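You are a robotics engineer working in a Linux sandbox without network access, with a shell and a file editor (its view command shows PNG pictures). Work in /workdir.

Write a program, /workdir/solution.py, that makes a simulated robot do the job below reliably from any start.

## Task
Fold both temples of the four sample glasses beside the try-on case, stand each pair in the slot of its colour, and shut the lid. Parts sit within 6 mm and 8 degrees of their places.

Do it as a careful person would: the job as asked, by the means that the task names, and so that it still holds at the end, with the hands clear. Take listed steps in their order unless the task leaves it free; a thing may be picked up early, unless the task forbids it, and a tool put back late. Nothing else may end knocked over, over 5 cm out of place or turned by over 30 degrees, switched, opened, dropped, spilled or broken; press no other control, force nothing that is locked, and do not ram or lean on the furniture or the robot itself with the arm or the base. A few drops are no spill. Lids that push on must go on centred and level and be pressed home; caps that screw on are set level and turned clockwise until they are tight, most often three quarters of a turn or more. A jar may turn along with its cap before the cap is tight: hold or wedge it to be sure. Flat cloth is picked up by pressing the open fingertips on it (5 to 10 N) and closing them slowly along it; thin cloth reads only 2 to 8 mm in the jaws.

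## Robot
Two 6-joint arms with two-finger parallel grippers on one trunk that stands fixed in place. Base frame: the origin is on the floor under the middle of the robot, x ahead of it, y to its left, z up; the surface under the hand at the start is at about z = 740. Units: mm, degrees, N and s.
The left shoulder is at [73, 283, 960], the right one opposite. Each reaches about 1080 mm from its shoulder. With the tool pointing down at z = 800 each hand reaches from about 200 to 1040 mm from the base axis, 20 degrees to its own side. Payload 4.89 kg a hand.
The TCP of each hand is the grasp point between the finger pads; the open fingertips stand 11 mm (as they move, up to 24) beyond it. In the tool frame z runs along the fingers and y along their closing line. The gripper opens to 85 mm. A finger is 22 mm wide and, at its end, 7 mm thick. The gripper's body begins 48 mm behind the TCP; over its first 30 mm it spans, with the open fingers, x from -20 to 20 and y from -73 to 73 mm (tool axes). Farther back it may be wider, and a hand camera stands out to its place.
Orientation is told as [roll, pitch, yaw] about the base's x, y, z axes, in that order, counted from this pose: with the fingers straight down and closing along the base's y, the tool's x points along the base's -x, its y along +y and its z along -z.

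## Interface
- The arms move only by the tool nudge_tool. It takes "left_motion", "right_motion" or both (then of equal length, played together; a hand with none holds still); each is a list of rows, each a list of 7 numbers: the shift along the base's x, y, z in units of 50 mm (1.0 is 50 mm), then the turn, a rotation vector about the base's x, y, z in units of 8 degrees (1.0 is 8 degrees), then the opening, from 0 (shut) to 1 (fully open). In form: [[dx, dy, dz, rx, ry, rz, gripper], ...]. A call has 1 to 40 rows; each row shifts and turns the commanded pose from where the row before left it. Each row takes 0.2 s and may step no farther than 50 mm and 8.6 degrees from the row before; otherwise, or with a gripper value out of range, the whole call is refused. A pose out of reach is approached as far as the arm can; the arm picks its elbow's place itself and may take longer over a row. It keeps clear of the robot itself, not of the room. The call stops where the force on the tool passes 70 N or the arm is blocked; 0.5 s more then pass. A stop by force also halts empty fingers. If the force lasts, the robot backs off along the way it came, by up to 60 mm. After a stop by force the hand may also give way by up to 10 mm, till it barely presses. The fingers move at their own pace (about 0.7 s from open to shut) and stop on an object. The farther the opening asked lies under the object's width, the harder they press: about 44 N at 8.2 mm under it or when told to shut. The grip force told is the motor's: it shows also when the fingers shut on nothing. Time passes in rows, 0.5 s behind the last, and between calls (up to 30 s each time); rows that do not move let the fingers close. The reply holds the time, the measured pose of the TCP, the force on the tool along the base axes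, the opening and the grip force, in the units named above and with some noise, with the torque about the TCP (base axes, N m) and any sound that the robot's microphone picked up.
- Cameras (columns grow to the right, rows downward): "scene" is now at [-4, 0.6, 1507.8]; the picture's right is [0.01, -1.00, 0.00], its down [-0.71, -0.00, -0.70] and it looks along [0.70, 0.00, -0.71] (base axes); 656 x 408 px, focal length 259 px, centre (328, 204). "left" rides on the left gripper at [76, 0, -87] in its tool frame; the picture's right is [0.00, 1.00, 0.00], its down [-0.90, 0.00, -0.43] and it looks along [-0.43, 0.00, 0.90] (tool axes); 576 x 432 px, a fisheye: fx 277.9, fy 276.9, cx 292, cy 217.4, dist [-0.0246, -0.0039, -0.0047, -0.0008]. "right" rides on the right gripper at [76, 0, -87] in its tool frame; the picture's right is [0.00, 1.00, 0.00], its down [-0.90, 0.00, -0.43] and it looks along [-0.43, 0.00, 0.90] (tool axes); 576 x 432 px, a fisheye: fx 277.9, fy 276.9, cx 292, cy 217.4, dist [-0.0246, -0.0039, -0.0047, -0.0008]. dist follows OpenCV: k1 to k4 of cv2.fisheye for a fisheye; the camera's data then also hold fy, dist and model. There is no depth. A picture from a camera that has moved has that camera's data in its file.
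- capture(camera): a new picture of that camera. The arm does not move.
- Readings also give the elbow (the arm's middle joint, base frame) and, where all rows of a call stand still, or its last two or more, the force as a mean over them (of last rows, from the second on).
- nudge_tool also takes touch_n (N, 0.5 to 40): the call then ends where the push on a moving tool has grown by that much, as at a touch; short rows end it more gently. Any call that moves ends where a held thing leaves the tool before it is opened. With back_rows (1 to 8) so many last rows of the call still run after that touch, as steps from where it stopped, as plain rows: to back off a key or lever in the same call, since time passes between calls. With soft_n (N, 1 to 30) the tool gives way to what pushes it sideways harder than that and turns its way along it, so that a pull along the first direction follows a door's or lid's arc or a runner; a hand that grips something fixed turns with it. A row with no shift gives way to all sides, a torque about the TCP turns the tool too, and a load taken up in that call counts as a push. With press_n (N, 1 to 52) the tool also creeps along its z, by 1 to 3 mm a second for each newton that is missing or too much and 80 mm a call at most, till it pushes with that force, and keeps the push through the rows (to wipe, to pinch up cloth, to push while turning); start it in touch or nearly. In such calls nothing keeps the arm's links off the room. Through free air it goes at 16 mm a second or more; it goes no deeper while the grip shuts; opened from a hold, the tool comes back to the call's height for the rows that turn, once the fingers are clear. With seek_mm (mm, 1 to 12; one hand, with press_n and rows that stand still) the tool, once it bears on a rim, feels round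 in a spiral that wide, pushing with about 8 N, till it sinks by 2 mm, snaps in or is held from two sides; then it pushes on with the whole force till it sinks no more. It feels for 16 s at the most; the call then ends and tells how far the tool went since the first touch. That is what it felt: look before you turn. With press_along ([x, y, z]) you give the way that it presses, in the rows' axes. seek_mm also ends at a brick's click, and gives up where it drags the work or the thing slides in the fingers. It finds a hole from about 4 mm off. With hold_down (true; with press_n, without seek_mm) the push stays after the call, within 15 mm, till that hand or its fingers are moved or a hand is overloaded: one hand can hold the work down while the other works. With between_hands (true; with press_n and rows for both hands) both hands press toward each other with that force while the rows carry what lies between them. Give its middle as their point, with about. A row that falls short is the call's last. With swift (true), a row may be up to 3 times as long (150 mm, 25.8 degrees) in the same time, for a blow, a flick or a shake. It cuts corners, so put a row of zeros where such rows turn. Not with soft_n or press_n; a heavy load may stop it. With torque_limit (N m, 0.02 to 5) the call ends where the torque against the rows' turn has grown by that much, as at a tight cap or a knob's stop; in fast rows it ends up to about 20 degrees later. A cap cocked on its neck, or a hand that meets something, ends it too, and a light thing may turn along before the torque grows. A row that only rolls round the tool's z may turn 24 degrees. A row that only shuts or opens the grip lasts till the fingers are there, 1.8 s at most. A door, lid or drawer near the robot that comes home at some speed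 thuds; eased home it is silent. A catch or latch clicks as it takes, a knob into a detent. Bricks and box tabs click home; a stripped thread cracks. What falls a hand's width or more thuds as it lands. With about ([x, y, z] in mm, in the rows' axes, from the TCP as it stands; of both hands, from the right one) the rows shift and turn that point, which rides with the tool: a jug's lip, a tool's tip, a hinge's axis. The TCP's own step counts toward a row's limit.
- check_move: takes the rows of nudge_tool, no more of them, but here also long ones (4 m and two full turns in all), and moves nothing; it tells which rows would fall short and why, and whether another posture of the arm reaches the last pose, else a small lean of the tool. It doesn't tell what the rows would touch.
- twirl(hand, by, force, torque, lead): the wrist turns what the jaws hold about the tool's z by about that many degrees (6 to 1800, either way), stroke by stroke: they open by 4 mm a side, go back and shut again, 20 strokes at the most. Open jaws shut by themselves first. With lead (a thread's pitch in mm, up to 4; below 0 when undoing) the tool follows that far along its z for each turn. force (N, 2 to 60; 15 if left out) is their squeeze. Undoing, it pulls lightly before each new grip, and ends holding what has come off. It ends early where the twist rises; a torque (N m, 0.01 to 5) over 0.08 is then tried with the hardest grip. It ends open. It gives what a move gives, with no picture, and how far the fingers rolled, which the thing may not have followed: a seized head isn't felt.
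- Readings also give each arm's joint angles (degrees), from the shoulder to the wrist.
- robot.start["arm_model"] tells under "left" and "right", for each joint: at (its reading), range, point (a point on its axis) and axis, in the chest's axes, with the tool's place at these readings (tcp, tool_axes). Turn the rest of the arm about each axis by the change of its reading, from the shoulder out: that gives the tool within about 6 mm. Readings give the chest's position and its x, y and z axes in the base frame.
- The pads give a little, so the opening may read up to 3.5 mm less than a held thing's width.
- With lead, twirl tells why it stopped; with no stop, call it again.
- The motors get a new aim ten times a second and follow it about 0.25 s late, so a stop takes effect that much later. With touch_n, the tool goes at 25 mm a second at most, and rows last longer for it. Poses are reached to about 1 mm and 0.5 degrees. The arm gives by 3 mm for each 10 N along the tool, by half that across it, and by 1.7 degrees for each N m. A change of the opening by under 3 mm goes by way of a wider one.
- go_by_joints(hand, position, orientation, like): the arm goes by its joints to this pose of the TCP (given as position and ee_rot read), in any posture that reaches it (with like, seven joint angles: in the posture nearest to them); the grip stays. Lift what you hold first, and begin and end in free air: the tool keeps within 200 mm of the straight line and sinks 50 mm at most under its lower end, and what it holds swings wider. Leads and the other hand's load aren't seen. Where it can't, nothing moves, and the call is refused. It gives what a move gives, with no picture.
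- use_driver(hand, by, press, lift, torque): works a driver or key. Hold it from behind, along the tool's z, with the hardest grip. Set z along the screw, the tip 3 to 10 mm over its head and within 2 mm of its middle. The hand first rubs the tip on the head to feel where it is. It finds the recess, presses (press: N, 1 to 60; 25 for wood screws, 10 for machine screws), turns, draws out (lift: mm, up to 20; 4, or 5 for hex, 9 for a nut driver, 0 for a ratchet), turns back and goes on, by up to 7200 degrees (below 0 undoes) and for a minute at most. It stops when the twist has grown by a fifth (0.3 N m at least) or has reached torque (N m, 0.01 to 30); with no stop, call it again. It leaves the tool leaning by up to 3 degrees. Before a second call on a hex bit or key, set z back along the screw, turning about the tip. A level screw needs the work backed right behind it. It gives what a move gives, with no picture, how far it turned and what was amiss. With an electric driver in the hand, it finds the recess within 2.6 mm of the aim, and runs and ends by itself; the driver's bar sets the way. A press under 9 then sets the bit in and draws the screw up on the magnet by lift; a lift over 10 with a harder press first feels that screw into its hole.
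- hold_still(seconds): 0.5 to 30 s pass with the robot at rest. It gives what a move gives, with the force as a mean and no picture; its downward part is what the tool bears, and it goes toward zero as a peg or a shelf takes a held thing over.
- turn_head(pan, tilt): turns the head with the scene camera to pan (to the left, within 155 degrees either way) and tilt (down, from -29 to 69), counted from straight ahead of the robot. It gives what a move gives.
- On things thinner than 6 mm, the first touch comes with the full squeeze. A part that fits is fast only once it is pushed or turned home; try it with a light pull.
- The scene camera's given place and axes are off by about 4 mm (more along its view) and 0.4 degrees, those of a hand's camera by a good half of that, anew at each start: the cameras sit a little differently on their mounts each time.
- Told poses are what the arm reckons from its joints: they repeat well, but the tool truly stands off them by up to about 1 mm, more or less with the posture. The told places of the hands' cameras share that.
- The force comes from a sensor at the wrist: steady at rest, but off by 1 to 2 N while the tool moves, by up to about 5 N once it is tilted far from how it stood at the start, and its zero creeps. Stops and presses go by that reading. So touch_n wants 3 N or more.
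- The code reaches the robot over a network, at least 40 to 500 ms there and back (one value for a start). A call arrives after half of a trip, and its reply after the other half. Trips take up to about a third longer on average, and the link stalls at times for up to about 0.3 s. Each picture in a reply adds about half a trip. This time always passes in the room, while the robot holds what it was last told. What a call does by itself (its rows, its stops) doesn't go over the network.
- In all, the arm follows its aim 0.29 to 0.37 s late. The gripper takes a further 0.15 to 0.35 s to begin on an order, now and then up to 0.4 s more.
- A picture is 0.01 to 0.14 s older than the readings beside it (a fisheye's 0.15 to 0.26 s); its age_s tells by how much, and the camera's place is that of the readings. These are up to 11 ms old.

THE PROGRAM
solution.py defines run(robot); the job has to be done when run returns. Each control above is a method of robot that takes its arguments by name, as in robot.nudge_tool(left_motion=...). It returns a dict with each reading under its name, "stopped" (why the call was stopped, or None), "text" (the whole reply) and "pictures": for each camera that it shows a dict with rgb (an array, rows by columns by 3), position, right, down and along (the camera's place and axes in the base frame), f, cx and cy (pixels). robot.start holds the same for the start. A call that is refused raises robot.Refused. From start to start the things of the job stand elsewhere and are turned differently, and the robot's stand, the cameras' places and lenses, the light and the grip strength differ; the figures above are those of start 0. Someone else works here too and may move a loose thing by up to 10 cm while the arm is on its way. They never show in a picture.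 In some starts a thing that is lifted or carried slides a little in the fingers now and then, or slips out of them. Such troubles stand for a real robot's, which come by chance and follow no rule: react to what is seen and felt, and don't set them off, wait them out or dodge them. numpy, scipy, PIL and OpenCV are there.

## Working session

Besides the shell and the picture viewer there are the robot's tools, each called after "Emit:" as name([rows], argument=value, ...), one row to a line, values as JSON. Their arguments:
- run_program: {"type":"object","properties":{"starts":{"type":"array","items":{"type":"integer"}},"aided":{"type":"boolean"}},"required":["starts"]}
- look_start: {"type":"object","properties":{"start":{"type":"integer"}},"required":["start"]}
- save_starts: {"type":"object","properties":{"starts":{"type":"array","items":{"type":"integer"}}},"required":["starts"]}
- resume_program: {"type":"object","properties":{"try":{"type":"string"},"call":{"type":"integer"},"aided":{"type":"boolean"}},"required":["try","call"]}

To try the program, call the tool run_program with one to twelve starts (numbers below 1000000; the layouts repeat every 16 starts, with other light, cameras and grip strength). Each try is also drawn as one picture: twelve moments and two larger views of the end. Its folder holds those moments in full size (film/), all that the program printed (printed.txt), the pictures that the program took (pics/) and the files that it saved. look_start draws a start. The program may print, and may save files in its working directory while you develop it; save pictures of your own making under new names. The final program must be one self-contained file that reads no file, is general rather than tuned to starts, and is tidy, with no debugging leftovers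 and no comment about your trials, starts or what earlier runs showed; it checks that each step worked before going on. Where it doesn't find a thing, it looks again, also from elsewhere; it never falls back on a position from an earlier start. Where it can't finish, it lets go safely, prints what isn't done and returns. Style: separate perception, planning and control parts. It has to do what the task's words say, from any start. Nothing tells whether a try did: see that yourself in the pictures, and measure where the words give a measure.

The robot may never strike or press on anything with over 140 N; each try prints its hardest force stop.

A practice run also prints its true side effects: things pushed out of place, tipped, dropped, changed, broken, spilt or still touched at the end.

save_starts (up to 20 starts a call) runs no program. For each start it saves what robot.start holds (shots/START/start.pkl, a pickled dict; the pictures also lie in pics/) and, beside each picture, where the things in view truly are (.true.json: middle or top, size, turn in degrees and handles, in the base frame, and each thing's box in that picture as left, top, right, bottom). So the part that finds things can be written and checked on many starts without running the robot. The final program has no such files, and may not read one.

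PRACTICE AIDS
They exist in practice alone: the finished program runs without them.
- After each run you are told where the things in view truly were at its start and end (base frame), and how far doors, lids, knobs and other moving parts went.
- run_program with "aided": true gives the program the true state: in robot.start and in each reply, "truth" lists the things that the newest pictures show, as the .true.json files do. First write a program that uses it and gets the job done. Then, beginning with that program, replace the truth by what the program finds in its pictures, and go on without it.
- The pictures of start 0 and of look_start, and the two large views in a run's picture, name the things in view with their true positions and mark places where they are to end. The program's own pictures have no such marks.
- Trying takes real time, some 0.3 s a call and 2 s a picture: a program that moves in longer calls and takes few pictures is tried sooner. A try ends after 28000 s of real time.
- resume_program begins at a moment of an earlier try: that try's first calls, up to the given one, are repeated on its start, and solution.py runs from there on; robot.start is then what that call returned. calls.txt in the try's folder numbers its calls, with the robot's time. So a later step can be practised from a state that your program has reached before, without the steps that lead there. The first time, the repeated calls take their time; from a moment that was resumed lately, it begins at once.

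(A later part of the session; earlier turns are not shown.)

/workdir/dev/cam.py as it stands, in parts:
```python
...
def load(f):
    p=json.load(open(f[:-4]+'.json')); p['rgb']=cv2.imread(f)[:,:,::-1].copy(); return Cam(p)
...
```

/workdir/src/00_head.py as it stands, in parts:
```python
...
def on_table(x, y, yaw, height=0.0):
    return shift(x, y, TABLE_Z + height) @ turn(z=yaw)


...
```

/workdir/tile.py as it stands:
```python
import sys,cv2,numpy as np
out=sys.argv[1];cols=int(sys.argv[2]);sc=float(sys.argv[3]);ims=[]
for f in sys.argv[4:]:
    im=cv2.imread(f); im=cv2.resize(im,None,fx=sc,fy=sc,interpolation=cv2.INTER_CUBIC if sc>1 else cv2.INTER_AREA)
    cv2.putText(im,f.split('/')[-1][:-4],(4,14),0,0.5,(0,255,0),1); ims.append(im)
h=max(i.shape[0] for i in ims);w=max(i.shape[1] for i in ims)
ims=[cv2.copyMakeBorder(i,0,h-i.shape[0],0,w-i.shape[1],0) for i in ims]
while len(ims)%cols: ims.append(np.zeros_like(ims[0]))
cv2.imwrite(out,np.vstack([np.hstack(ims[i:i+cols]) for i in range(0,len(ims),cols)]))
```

```bash
cd /workdir && cat runs/005_start1/solution.py | sed -n 52,140p; echo -------; cat runs/006_start1/solution.py | sed -n 52,140p; python3 -c "
import pickle
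s=pickle.load(open('shots/0/start.pkl','rb'))
import pprint
pprint.pprint(s['arm_model'],width=160,compact=True)
print([k for k in s])
"; cat shots/0/pics/000_scene.true.json | head -c 2500; ls runs/006_start1 runs/006_start1/pics runs/005_start1/pics
```

```text
def tr(b,w):
    for t in b.things(w): print('   ',t['name'],t['centre'],t.get('now'),t.get('yaw'),t.get('tilt'),t.get('size'))
def run(robot):
    b=B(robot)
    o=np.array([591,273,740.]); yaw=-34.7; G=Rz(yaw)
    grip=np.array([-32,-3.5,21])
    p,R=hand(o+G@grip,yaw-7,22)
    b.go('left',[(p+[0,0,70],R,30)]); b.cap('left')
    b.go('left',[(p+[0,0,70],R,30)])
    b.go('left',[(p,R,30)],step=15); b.cap('left')
    b.go('left',[(p,R,0),(p,R,0)]); b.cap('left'); tr(b,'glasses')
    b.go('left',[(p+[0,0,20],R,0)],step=10); b.cap('left'); tr(b,'glasses')
    o=np.array([600,280,760.]); yaw=-105; G=Rz(yaw)
    p,R=hand(o+G@grip,yaw-7,22)
    b.go('left',[(p,R,0)],step=20,turn=6); b.cap('left'); tr(b,'glasses')
    head=yaw+180+20+360*0; tilt=30
    def tip(side,th,r=80,z=-12):
        t=np.radians(th); d=np.array([-side*np.sin(t),np.cos(t),0]); n=np.array([side*np.cos(t),np.sin(t),0])
        h=Rz(head-yaw)[:,0]; k=Rz(head-yaw)[:,1]
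        off=6.5+abs(n@h)*11/np.cos(np.radians(tilt))+abs(n@k)*7.5
        c=np.array([side*67,6.5,4])+d*r+n*off
        c=c+h*np.tan(np.radians(tilt))*(4-z); c[2]=z+5.5
        c=c-h*np.tan(np.radians(tilt))*5.5
        return o+G@c
    q,Q=hand(tip(1,-10),head,tilt)
    b.go('right',[([540,50,950],Rz(head/2)@R0,0),(q+[-40,-60,100],Q,0)]); b.cap('right'); b.cap('scene')
    for side in (1,-1):
        q,Q=hand(tip(side,-10),head,tilt)
        b.go('right',[(q+[0,0,35],Q,0),(q,Q,0)],step=15); b.cap('right')
        for a0,a1 in [(-5,30),(35,55),(60,70),(75,75),(80,80)]:
            b.go('right',[(*hand(tip(side,a),head,tilt),0) for a in range(a0,a1+1,5)],step=15); b.cap('right'); tr(b,'yellow')
        q,Q=hand(tip(side,55),head,tilt)
        b.go('right',[(q,Q,0),(q+[0,0,35],Q,0)],step=15); b.cap('right'); b.cap('left'); tr(b,'yellow'); tr(b,'glasses')
    b.cap('scene')
-------
def tr(b,w):
    for t in b.things(w): print('   ',t['name'],t['centre'],t.get('now'),t.get('yaw'),t.get('tilt'),t.get('size'))
def run(robot):
    b=B(robot); b.g['left']=0; b.g['right']=0
    grip=np.array([-32,-3.5,21])
    o=np.array([600,280,760.]); yaw=-105; G=Rz(yaw)
    head=yaw+180+20+360*0; tilt=30
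    def tip(side,th,r=80,z=-12):
        t=np.radians(th); d=np.array([-side*np.sin(t),np.cos(t),0]); n=np.array([side*np.cos(t),np.sin(t),0])
        h=Rz(head-yaw)[:,0]; k=Rz(head-yaw)[:,1]
        off=6.5+abs(n@h)*11/np.cos(np.radians(tilt))+abs(n@k)*7.5
        c=np.array([side*67,6.5,4])+d*r+n*off
        c=c+h*np.tan(np.radians(tilt))*(4-z); c[2]=z+5.5
        c=c-h*np.tan(np.radians(tilt))*5.5
        return o+G@c
    b.go('right',[(*hand(tip(-1,70,60),head,tilt),0)],step=15)
    for a in (80,83,86,89):
        b.go('right',[(*hand(tip(-1,a,60),head,tilt),0)],step=15); b.cap('right'); tr(b,'yellow'); print(b.things('glasses')[1])
    q,Q=hand(tip(-1,55),head,tilt)
    b.go('right',[(q,Q,85),(q+[0,0,35],Q,85)],step=15); b.cap('right'); tr(b,'yellow'); print(b.things('glasses')[1])
    # look at the left hand
    b.go('right',[([560,60,900],rpy(0,-30,60),85)])
    b.go('left',[([560,300,900],rpy(0,0,0),0)])
    b.go('right',[([530,130,900],rpy(0,-65,90),85)]); b.cap('right')
    b.go('left',[([560,300,900],rpy(0,0,-90),0)]); b.cap('right')
    b.go('right',[([540,-200,1000],rpy(0,0,0),0)])
    C=np.array([680,57.5,740.]); cy=17; K=Rz(cy)
    o=C+K@np.array([0,24-5,4]); yaw=cy; G=Rz(yaw)
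    p,R=hand(o+G@grip,yaw-7+2,22)
    b.go('left',[(p+[0,0,60],R,0)]); b.cap('left'); tr(b,'glasses')
    b.go('left',[(p+[0,0,15],R,0),(p+[0,0,-4],R,0)],step=10,touch_n=3); b.cap('left'); tr(b,'glasses')
    p,R=b.pose('left')
    b.go('left',[(p,R,18),(p,R,18)]); b.cap('left'); tr(b,'glasses')
    b.go('left',[(p+[0,0,60],R,18)],step=20); b.cap('left'); tr(b,'glasses'); tr(b,'yellow')
    b.go('left',[(p+[0,0,150],rpy(0,10,17),85)],step=30); b.cap('left')
    def lid(a,r,off): # point at radius r, off behind the rim plane
        t=np.radians(a); return C+K@np.array([89-r*np.cos(t)+off*np.sin(t),0,26+r*np.sin(t)+off*np.cos(t)])
    b.go('left',[([640,200,1040],rpy(0,0,17),0)])
    b.go('right',[([680,-250,900],rpy(0,-60,100),85)]); b.cap('right')
    q,Q=hand(lid(112,155,55),cy,0)
    b.go('left',[(q+[0,0,70],Q,0)]); b.go('left',[(q,Q,0)],step=15,touch_n=4); b.cap('right');tr(b,'lid')
    for a0,a1 in [(110,100),(95,85),(80,70),(65,50),(45,30),(25,10),(5,0)]:
        b.go('left',[(*hand(lid(a,155,26+11*np.sin(np.radians(a))),cy,0),0) for a in range(a0,a1-1,-5)],touch_n=10); print(b.last['text'].split('head pan')[1]); b.cap('right');tr(b,'case')
    p,R=b.pose('left')
    b.go('left',[(p+[0,0,-8],R,0)],step=2,touch_n=12); print(b.last['text'].split('head pan')[1]);b.cap('right');tr(b,'case')
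    b.go('left',[(p+[0,0,100],R,0)]); b.cap('left');b.cap('scene');tr(b,'case')
{'left': {'at': [-5.42, 5.33, 0.0, 101.73, 107.14, 90.04, -5.57],
          'axis': [[0.0, 0.0, -1.0], [-0.0945, 0.9955, 0.0], [0.0, 0.0, 0.0], [-0.0945, 0.9955, 0.0], [0.0945, -0.9955, 0.0], [0.9955, 0.0945, 0.0013],
                   [-0.0012, -0.0009, 1.0]],
          'point': [[60.0, 420.0, 0.0], [73.0, 282.6, 0.0], [73.0, 282.6, 0.0], [100.0, 416.8, 423.2], [473.0, 452.2, 308.1], [485.0, 325.7, 308.1],
                    [584.7, 335.3, 208.3]],
          'range': [[-170.0, 170.0], [-95.0, 112.0], [0.0, 0.0], [2.0, 164.0], [-66.0, 273.0], [-170.0, 170.0], [-175.0, 175.0]],
          'slides': [False, False, False, False, False, False, False],
          'tcp': [584.9, 335.4, 66.2],
          'tool_axes': [[-1.0, 0.0025, -0.0012], [0.0025, 1.0, 0.0009], [0.0012, 0.0009, -1.0]]},
 'right': {'at': [11.29, 2.39, 0.0, 98.01, 100.45, 90.0, 11.31],
           'axis': [[0.0, 0.0, 1.0], [-0.1958, 0.9806, 0.0], [0.0, 0.0, 0.0], [-0.1958, 0.9806, 0.0], [0.1958, -0.9806, 0.0], [-0.9806, -0.1958, -0.0009],
                    [0.0009, 0.0002, -1.0]],
           'point': [[60.0, -420.0, 0.0], [33.0, -284.7, 0.0], [33.0, -284.7, 0.0], [76.0, -409.7, 424.6], [454.1, -334.2, 353.9], [429.2, -209.6, 353.9],
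                     [527.4, -190.0, 254.0]],
           'range': [[-170.0, 170.0], [-95.0, 112.0], [0.0, 0.0], [2.0, 164.0], [-66.0, 273.0], [-170.0, 170.0], [-175.0, 175.0]],
           'slides': [False, False, False, False, False, False, False],
           'tcp': [527.5, -190.0, 111.9],
           'tool_axes': [[-1.0, 0.0003, -0.0009], [0.0003, 1.0, 0.0002], [0.0009, 0.0002, -1.0]]}}
['stopped', 'text', 'clock', 'left_position', 'left_ee_rot', 'left_wrist_force', 'left_wrist_torque', 'left_opening', 'left_grasp_force', 'left_joint angles', 'left_elbow', 'right_position', 'right_ee_rot', 'right_wrist_force', 'right_wrist_torque', 'right_opening', 'right_grasp_force', 'right_joint angles', 'right_elbow', 'chest position', 'chest axes', 'head pan, tilt', 'pictures', 'arm_model']
{"time_s": 0.0, "things": [{"name": "try-on case", "centre": [791.0, 64.0, 753.0], "size": [196.0, 176.0, 26.0], "yaw": -79.0, "tilt": 0, "foot_top_z": [740.0, 766.0], "box": [289, 179, 341, 216]}, {"name": "sample glasses", "centre": [876.0, -120.0, 758.0], "size": [142.0, 16.0, 37.0], "yaw": 166.0, "tilt": 0, "foot_top_z": [740.0, 777.0], "box": [353, 172, 360, 196]}, {"name": "sample glasses", "centre": [686.0, 278.0, 758.0], "size": [142.0, 16.0, 37.0], "yaw": 19.0, "tilt": 0, "foot_top_z": [740.0, 777.0], "box": [255, 201, 262, 229]}, {"name": "sample glasses", "centre": [655.0, -142.0, 758.0], "size": [142.0, 16.0, 37.0], "yaw": 142.0, "tilt": 0, "foot_top_z": [740.0, 777.0], "box": [355, 209, 376, 235]}, {"name": "sample glasses", "centre": [888.0, 237.0, 758.0], "size": [142.0, 16.0, 37.0], "yaw": 7.0, "tilt": 0, "foot_top_z": [740.0, 777.0], "box": [275, 170, 279, 194]}, {"name": "yellow left temple", "centre": [597.0, 322.0, 747.0], "handles": [[593.0, 330.0, 744.0]], "moves": "turns",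 "axis": [0.0, 0.0, -1.0], "pivot": [621.0, 262.0, 745.0], "now": 0.0, "shut_open": [0.0, 89.0], "box": [220, 228, 261, 236]}, {"name": "yellow right temple", "centre": [729.0, 369.0, 747.0], "handles": [[727.0, 377.0, 744.0]], "moves": "turns", "axis": [0.0, 0.0, 1.0], "pivot": [747.0, 306.0, 745.0], "now": 0.0, "shut_open": [0.0, 89.0], "box": [219, 203, 255, 211]}, {"name": "thumb nut", "centre": [627.0, 485.0, 747.0], "size": [30.0, 29.0, 15.0], "yaw": -90.0, "tilt": 0, "foot_top_z": [740.0, 755.0], "box": [197, 222, 207, 229]}, {"name": "teal right temple", "centre": [555.0, -155.0, 747.0], "handles": [[549.0, -161.0, 744.0]], "moves": "turns", "axis": [0.0, 0.0, 1.0], "pivot": [598.0, -106.0, 745.0], "now": 0.0, "shut_open": [0.0, 89.0], "box": [356, 233, 392, 250]}, {"name": "teal left temple", "centre": [665.0, -242.0, 747.0], "handles": [[660.0, -249.0, 744.0]], "moves": "turns", "axis": [0.0, 0.0, -1.0], "pivot": [703.0, -189.0, 745.0], "now": 0.0, "shut_open": [0.0, 89.0], "box": [376, 212, 408, 229]}, {"name": "purple left temple", "centre": [810.0, 300.0, 747.0], "handles": [[808.0, 308.0, 744.0]], "moves": "turns", "axis": [0.0, 0.0, -1.0], "pivot": [820.0, 235.0, 745.0], "now": 0.0, "shut_open": [0.0, 89.0], "box": [241, 191, 275, 196]}, {"name": "telescope bridge", "centre": [664.0, 565.0, 753.0], "size": [72.0, 119.0, 26.0], "yaw": -90.0, "tilt": 0, "foot_top_z": [740.0, 766.0], "box": [175, 204, 200, 232]}, {"name": "eye shade", "centre": [797.0, 5runs/005_start1/pics:
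000_left.json
000_left.png
000_right.json
000_right.png
000_scene.json
000_scene.png
002_left.json
002_left.png
006_left.json
006_left.png
008_left.json
008_left.png
010_left.json
010_left.png
013_left.json
013_left.png
015_right.json
015_right.png
016_scene.json
016_scene.png
018_right.json
018_right.png
021_right.json
021_right.png
023_right.json
023_right.png
025_right.json
025_right.png
028_right.json
028_right.png
030_right.json
030_right.png
032_right.json
032_right.png
033_left.json
033_left.png
036_right.json
036_right.png
038_right.json
038_right.png
041_right.json
041_right.png
043_right.json
043_right.png
045_right.json
045_right.png
047_right.json
047_right.png
050_right.json
050_right.png
051_left.json
051_left.png
052_scene.json
052_scene.png

runs/006_start1:
calls.txt
cap001_right.pkl
cap002_right.pkl
cap003_right.pkl
cap004_right.pkl
cap005_right.pkl
cap006_right.pkl
cap007_right.pkl
cap008_left.pkl
cap009_left.pkl
cap010_left.pkl
cap011_left.pkl
cap012_left.pkl
cap013_right.pkl
cap014_right.pkl
cap015_right.pkl
cap016_right.pkl
cap017_right.pkl
cap018_right.pkl
cap019_right.pkl
cap020_right.pkl
cap021_right.pkl
cap022_right.pkl
cap023_left.pkl
cap024_scene.pkl
film
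film.png
pics
printed.txt
solution.py

runs/006_start1/pics:
054_right.json
054_right.png
056_right.json
056_right.png
058_right.json
058_right.png
061_right.json
061_right.png
063_right.json
063_right.png
069_right.json
069_right.png
071_right.json
071_right.png
075_left.json
075_left.png
078_left.json
078_left.png
080_left.json
080_left.png
082_left.json
082_left.png
085_left.json
085_left.png
089_right.json
089_right.png
093_right.json
093_right.png
095_right.json
095_right.png
098_right.json
098_right.png
100_right.json
100_right.png
103_right.json
103_right.png
105_right.json
105_right.png
108_right.json
108_right.png
110_right.json
110_right.png
112_right.json
112_right.png
114_left.json
114_left.png
116_scene.json
116_scene.png
```

View /workdir/runs/005_start1/film.png

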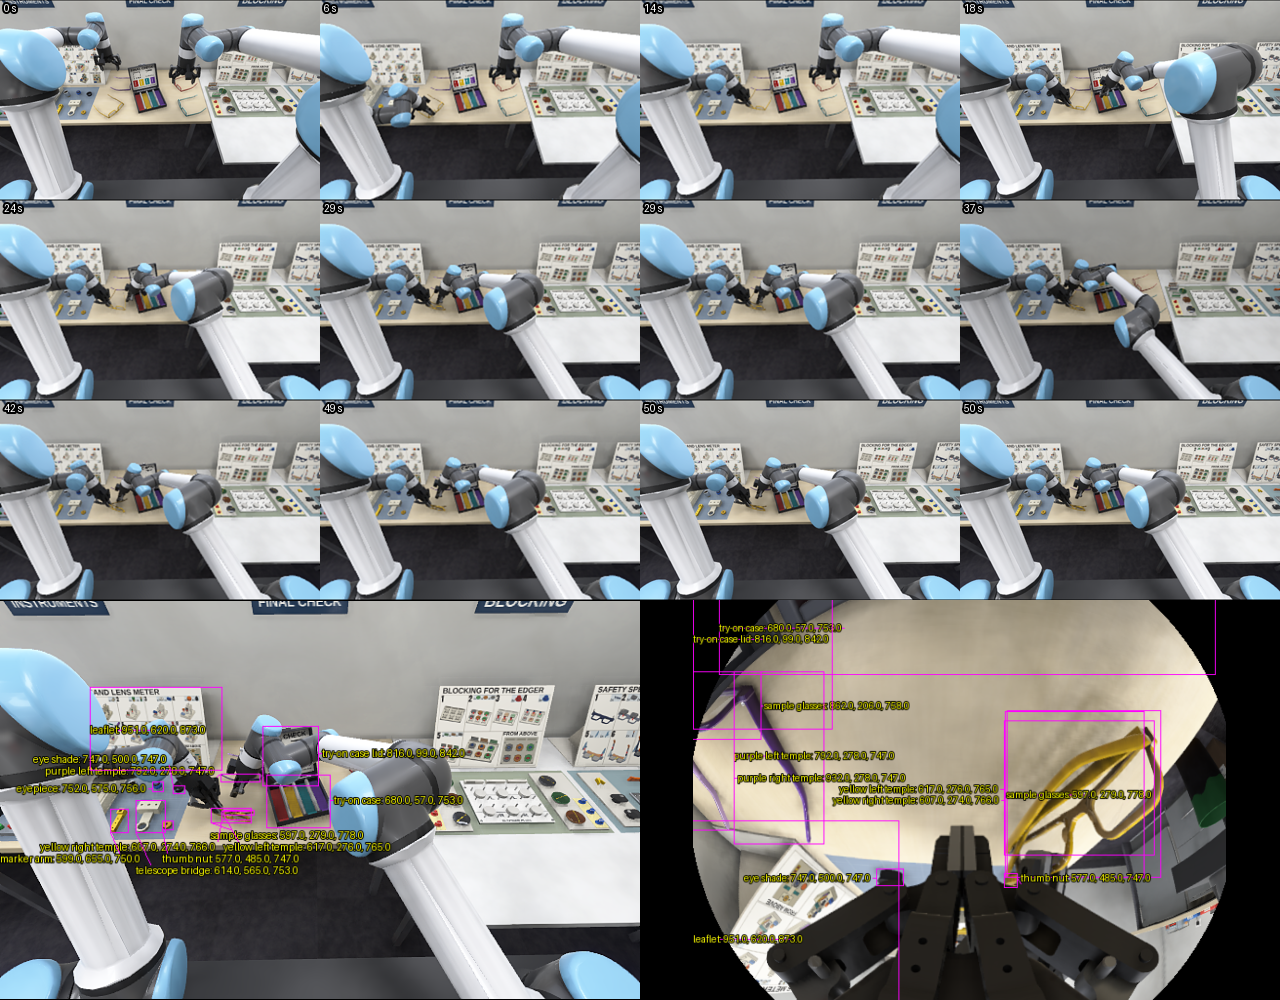

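```bash
cd /workdir && python3 tile.py pics/a.png 3 0.8 runs/005_start1/pics/{002_left,008_left,013_left,015_right,033_left,051_left}.png runs/006_start1/pics/{075_left,078_left,085_left}.png; python3 - <<'E'
import json
for s in range(16):
    T=json.load(open(f'shots/{s}/pics/000_scene.true.json'))['things']
    c=[t for t in T if t['name']=='try-on case'][0]
    print(s,c['centre'][:2],c['yaw']+90,[(t['centre'][0],t['centre'][1],t['yaw']) for t in T if t['name']=='sample glasses'])
E
```

```text
0 [791.0, 64.0] 11.0 [(876.0, -120.0, 166.0), (686.0, 278.0, 19.0), (655.0, -142.0, 142.0), (888.0, 237.0, 7.0)]
1 [680.0, 58.0] 17.0 [(831.0, -146.0, -155.0), (591.0, 273.0, -35.0), (606.0, -160.0, -163.0), (862.0, 206.0, 0.0)]
2 [763.0, -143.0] -19.0 [(829.0, -340.0, -177.0), (655.0, 5.0, -1.0), (649.0, -337.0, 171.0), (799.0, 90.0, -20.0)]
3 [819.0, -22.0] -20.0 [(892.0, -204.0, 174.0), (699.0, 168.0, 22.0), (718.0, -281.0, 147.0), (918.0, 167.0, -5.0)]
4 [607.0, -76.0] 2.0 [(840.0, -143.0, 149.0), (551.0, 120.0, -16.0), (597.0, -258.0, 158.0), (809.0, 12.0, -50.0)]
5 [669.0, -33.0] 47.0 [(741.0, -225.0, 175.0), (551.0, 172.0, 5.0), (552.0, -210.0, 178.0), (773.0, 178.0, 3.0)]
6 [689.0, 33.0] -17.0 [(829.0, -121.0, 174.0), (609.0, 194.0, -7.0), (620.0, -158.0, 163.0), (898.0, 134.0, 34.0)]
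7 [694.0, -10.0] -3.0 [(907.0, -95.0, 157.0), (626.0, 168.0, -1.0), (681.0, -231.0, -130.0), (900.0, 155.0, -8.0)]
8 [670.0, 56.0] 27.0 [(846.0, -125.0, 170.0), (578.0, 261.0, 33.0), (688.0, -183.0, 174.0), (731.0, 281.0, 9.0)]
9 [788.0, -79.0] -7.0 [(905.0, -314.0, -156.0), (682.0, 143.0, 27.0), (706.0, -277.0, 179.0), (864.0, 122.0, -18.0)]
10 [734.0, -53.0] 7.0 [(786.0, -254.0, 170.0), (636.0, 173.0, 10.0), (598.0, -256.0, -168.0), (819.0, 130.0, 1.0)]
11 [781.0, 41.0] -8.0 [(828.0, -149.0, -140.0), (660.0, 244.0, 24.0), (675.0, -137.0, 153.0), (845.0, 265.0, -17.0)]
12 [787.0, 13.0] -15.0 [(849.0, -184.0, -164.0), (642.0, 205.0, 14.0), (654.0, -145.0, 178.0), (891.0, 182.0, 3.0)]
13 [626.0, 63.0] -24.0 [(753.0, -132.0, -160.0), (550.0, 235.0, -7.0), (583.0, -136.0, 175.0), (848.0, 141.0, -16.0)]
14 [736.0, -44.0] -18.0 [(800.0, -265.0, -150.0), (607.0, 123.0, -4.0), (643.0, -219.0, 178.0), (791.0, 126.0, -9.0)]
15 [705.0, -73.0] 4.0 [(863.0, -336.0, -150.0), (645.0, 120.0, -37.0), (673.0, -255.0, 163.0), (911.0, 88.0, 11.0)]
```

View /workdir/pics/a.png

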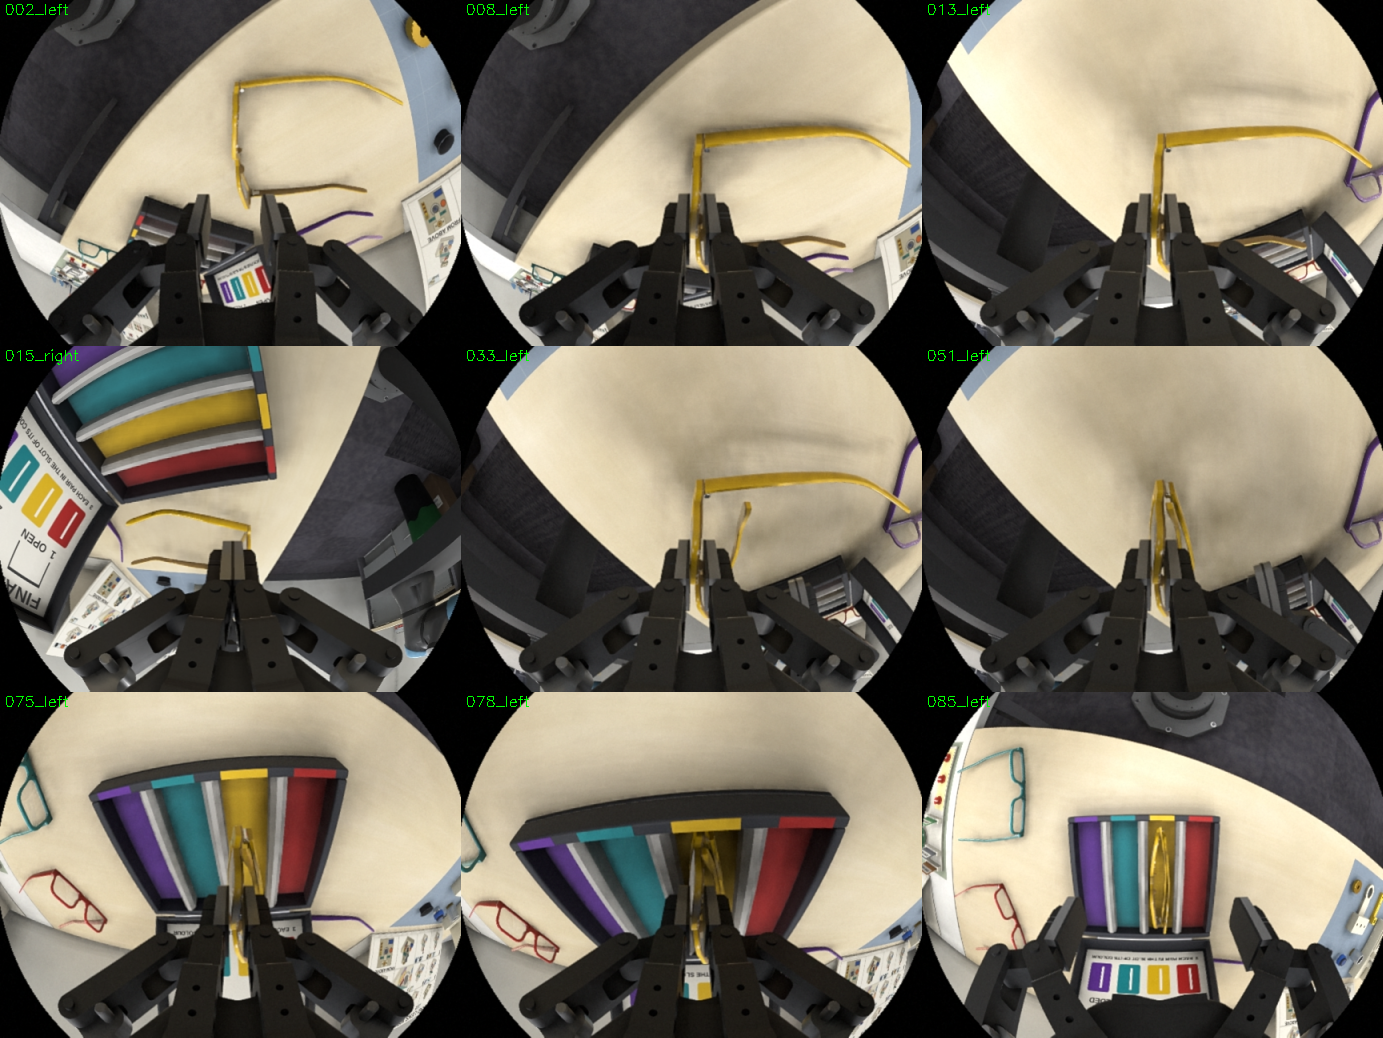

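```bash
cd /workdir && grep -n "^left" runs/006_start1/printed.txt | sed -n 3,9p | cut -c1-210; grep "sample glasses" runs/006_start1/printed.txt | cut -c1-160 | grep -v "{" | awk '$3 ~ /67/' | head; cat > t6.py <<'E'
from ptest import *
ims=[]
case=on_table(680,57.5,17)
import json
for n in ('089_right','085_left','080_left','082_left'):
    im=cv2.imread(f'runs/006_start1/pics/{n}.png')
    ims.append(im)
a=cv2.resize(ims[0][60:330,130:450],None,fx=2.2,fy=2.2,interpolation=cv2.INTER_CUBIC)
b=cv2.resize(ims[1][110:380,130:450],None,fx=2.2,fy=2.2,interpolation=cv2.INTER_CUBIC)
c=cv2.resize(ims[2][110:380,130:450],None,fx=2.2,fy=2.2,interpolation=cv2.INTER_CUBIC)
d=cv2.resize(cv2.imread('runs/005_start1/pics/015_right.png')[0:270,60:380],None,fx=2.2,fy=2.2,interpolation=cv2.INTER_CUBIC)
cv2.imwrite('pics/a.png',np.vstack([np.hstack([a,b]),np.hstack([c,d])]))
E
python3 t6.py
```

```text
27:left 78.8 [636.3, 60.2, 847.5] [0.0, -22.0, 11.9] F [-1.1, 0.2, 0.2] T [-0.06, -0.15, -0.02] o 8.2 21.0 J [25.3, 32.7, 0.0, 102.2, 152.6, 103.1, 35.2] None []
32:left 82.6 [636.3, 61.9, 789.9] [0.0, -21.9, 11.9] F [-0.9, 0.2, 0.0] T [-0.07, -0.15, -0.01] o 8.2 21.9 J [25.1, 38.5, 0.0, 103.4, 159.7, 103.0, 35.0] stopped in row 7 (left hand): the force on the tool chan
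37:left 84.7 [636.4, 61.8, 790.6] [0.0, -22.0, 12.4] F [-1.5, 1.5, 1.1] T [-0.01, -0.22, 0.0] o 17.7 0.0 J [25.2, 38.5, 0.0, 103.3, 159.5, 103.2, 35.5] None []
42:left 86.6 [635.9, 61.6, 849.7] [0.0, -22.0, 11.9] F [-1.2, -0.1, 0.4] T [-0.02, -0.2, 0.0] o 18.0 0.1 J [25.2, 32.3, 0.0, 102.3, 152.5, 103.0, 35.0] None []
49:left 88.8 [636.6, 62.4, 939.5] [0.2, 10.0, 17.0] F [0.8, 0.3, 0.3] T [-0.02, 0.14, -0.01] o 84.7 0.1 J [18.4, 32.0, 0.0, 77.0, 100.8, 84.4, 34.9] None []
50:left 91.1 [639.8, 199.7, 1040.2] [-0.3, 0.2, 16.9] F [0.3, -0.1, -0.1] T [0.04, 0.04, 0.0] o 0.0 14.2 J [8.2, 16.8, 0.0, 85.6, 102.4, 89.7, 25.1] None []
52:left 97.8 [869.4, 115.5, 982.5] [-0.1, 0.2, 16.8] F [0.5, 0.2, 0.3] T [-0.04, 0.07, 0.0] o 0.0 14.1 J [11.6, 59.4, 0.0, 23.4, 82.7, 89.8, 28.5] None []
    sample glasses [676.0, 72.0, 821.0] None 16.0 4 [142.0, 16.0, 37.0]
    sample glasses [676.0, 75.0, 765.0] None 16.0 3 [142.0, 16.0, 37.0]
    sample glasses [676.0, 74.0, 763.0] None 16.0 0 [142.0, 16.0, 37.0]
    sample glasses [676.0, 74.0, 763.0] None 16.0 0 [142.0, 16.0, 37.0]
```

View /workdir/pics/a.png

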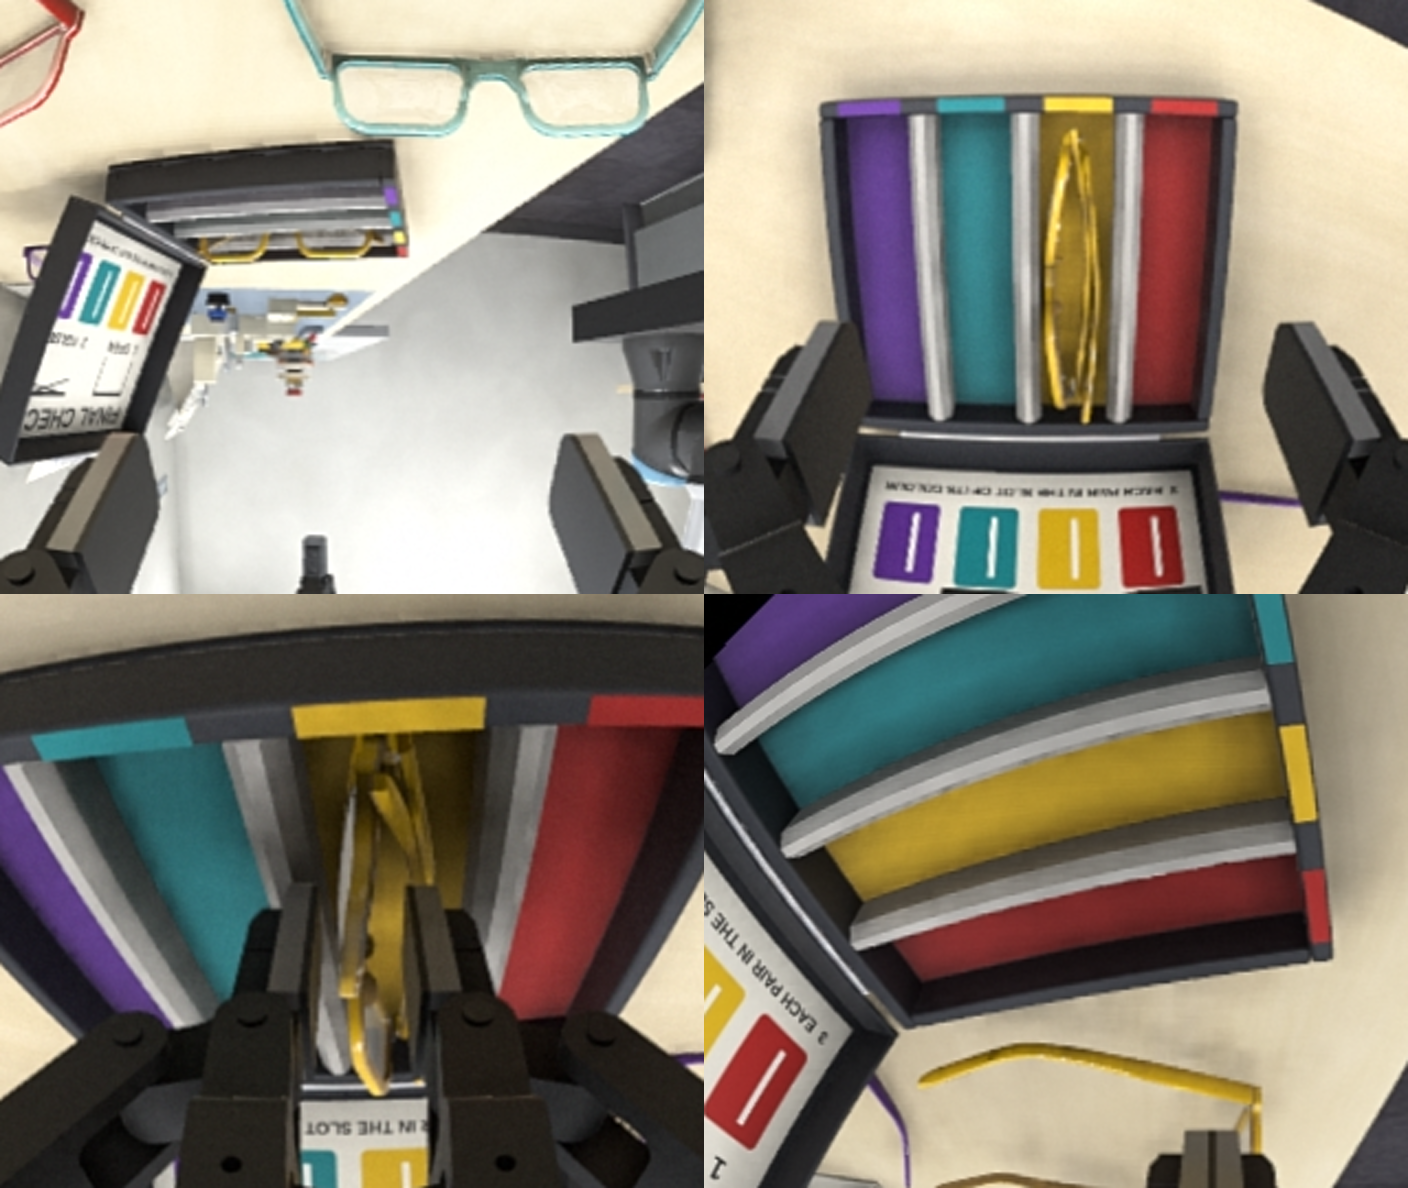

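```bash
cd /workdir && cat runs/005_start1/printed.txt runs/006_start1/printed.txt | grep -v "{" | awk '/^right|^left/{printf "\n%s %s F%s%s%s ", $1,$2,$10,$11,$12} /yellow/{printf "%s:%s ",$2,$7} /sample glasses \[(59|60)/{printf "G%s%s%s yaw%s tilt%s ",$3,$4,$5,$7,$8}' | head -40; grep "{" runs/006_start1/printed.txt | cut -c1-130
```

```text
left 2.2 F[-0.5,0.4,0.1] 
left 3.6 F[-0.5,0.4,0.3] 
left 5.7 F[-0.7,0.2,0.4] 
left 8.1 F[-0.5,0.4,0.2] G[590.0,272.0,758.0] yaw-36.0 tilt1 G[606.0,-160.0,758.0] yaw-163.0 tilt0 
left 9.9 F[-0.7,0.1,-0.2] G[590.0,272.0,779.0] yaw-36.0 tilt1 G[606.0,-160.0,758.0] yaw-163.0 tilt0 
left 13.5 F[1.0,0.7,-0.3] G[599.0,280.0,780.0] yaw-106.0 tilt1 G[606.0,-160.0,758.0] yaw-163.0 tilt0 
right 17.4 F[-0.1,-0.1,-0.2] 
right 20.9 F[-1.9,4.6,7.9] 
right 23.8 F[0.7,0.1,-0.1] right:26.7 left:-0.0 
right 26.0 F[-0.3,-0.6,-0.7] right:53.9 left:-0.0 
right 27.9 F[0.0,0.4,-0.7] right:70.1 left:-0.0 
right 29.3 F[0.4,0.4,-0.9] right:75.3 left:-0.0 
right 30.7 F[0.5,0.0,-0.1] right:80.5 left:-0.0 
right 33.1 F[0.4,-0.5,-1.4] right:80.5 left:-0.0 G[598.0,280.0,779.0] yaw-106.0 tilt1 G[606.0,-160.0,758.0] yaw-163.0 tilt0 
right 37.0 F[2.6,-4.7,-0.5] 
right 39.8 F[0.2,-0.2,0.0] left:27.6 right:80.0 
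right 42.1 F[7.3,3.2,-2.7] left:46.5 right:81.5 
right 43.9 F[0.6,0.1,-0.2] left:73.0 right:87.4 
right 45.3 F[0.2,0.8,-0.5] left:74.7 right:87.6 
right 46.8 F[0.6,0.5,-0.3] left:80.4 right:88.3 
right 49.2 F[-0.3,0.9,-0.9] left:80.4 right:88.3 G[597.0,279.0,778.0] yaw-108.0 tilt4 G[606.0,-160.0,758.0] yaw-163.0 tilt0 
right 50.7 F[-0.1,0.2,0.0] 
right 51.8 F[1.2,0.1,-0.1] left:81.2 right:88.4 
right 53.3 F[0.3,0.1,-1.0] left:83.4 right:88.7 
right 54.8 F[1.9,0.5,-0.5] left:85.2 right:89.0 
right 56.2 F[7.1,0.8,-1.3] left:85.2 right:89.0 
right 58.7 F[-0.1,-0.2,-0.4] left:85.2 right:89.0 
right 61.4 F[0.6,1.2,-0.5] 
left 65.3 F[0.1,0.0,-0.2] 
right 67.5 F[0.1,-0.4,-0.9] 
left 71.2 F[0.3,0.1,0.0] 
right 75.3 F[0.3,0.7,0.2] 
left 78.8 F[-1.1,0.2,0.2] G[606.0,-160.0,758.0] yaw-163.0 tilt0 
left 82.6 F[-0.9,0.2,0.0] G[606.0,-160.0,758.0] yaw-163.0 tilt0 
left 84.7 F[-1.5,1.5,1.1] G[606.0,-160.0,758.0] yaw-163.0 tilt0 
left 86.6 F[-1.2,-0.1,0.4] G[606.0,-160.0,758.0] yaw-163.0 tilt0 left:85.2 right:89.0 
left 88.8 F[0.8,0.3,0.3] 
left 91.1 F[0.3,-0.1,-0.1] 
right 95.0 F[-0.9,0.2,-1.1] 
{'name': 'sample glasses', 'centre': [597.0, 279.0, 778.0], 'size': [142.0, 16.0, 37.0], 'yaw': -108.0, 'tilt': 4, 'foot_top_z': [
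{'name': 'sample glasses', 'centre': [597.0, 279.0, 778.0], 'size': [142.0, 16.0, 37.0], 'yaw': -108.0, 'tilt': 4, 'foot_top_z': [
{'name': 'sample glasses', 'centre': [596.0, 279.0, 778.0], 'size': [142.0, 16.0, 37.0], 'yaw': -108.0, 'tilt': 4, 'foot_top_z': [
{'name': 'sample glasses', 'centre': [595.0, 279.0, 778.0], 'size': [142.0, 16.0, 37.0], 'yaw': -108.0, 'tilt': 4, 'foot_top_z': [
{'name': 'sample glasses', 'centre': [597.0, 279.0, 778.0], 'size': [142.0, 16.0, 37.0], 'yaw': -108.0, 'tilt': 4, 'foot_top_z': [
```

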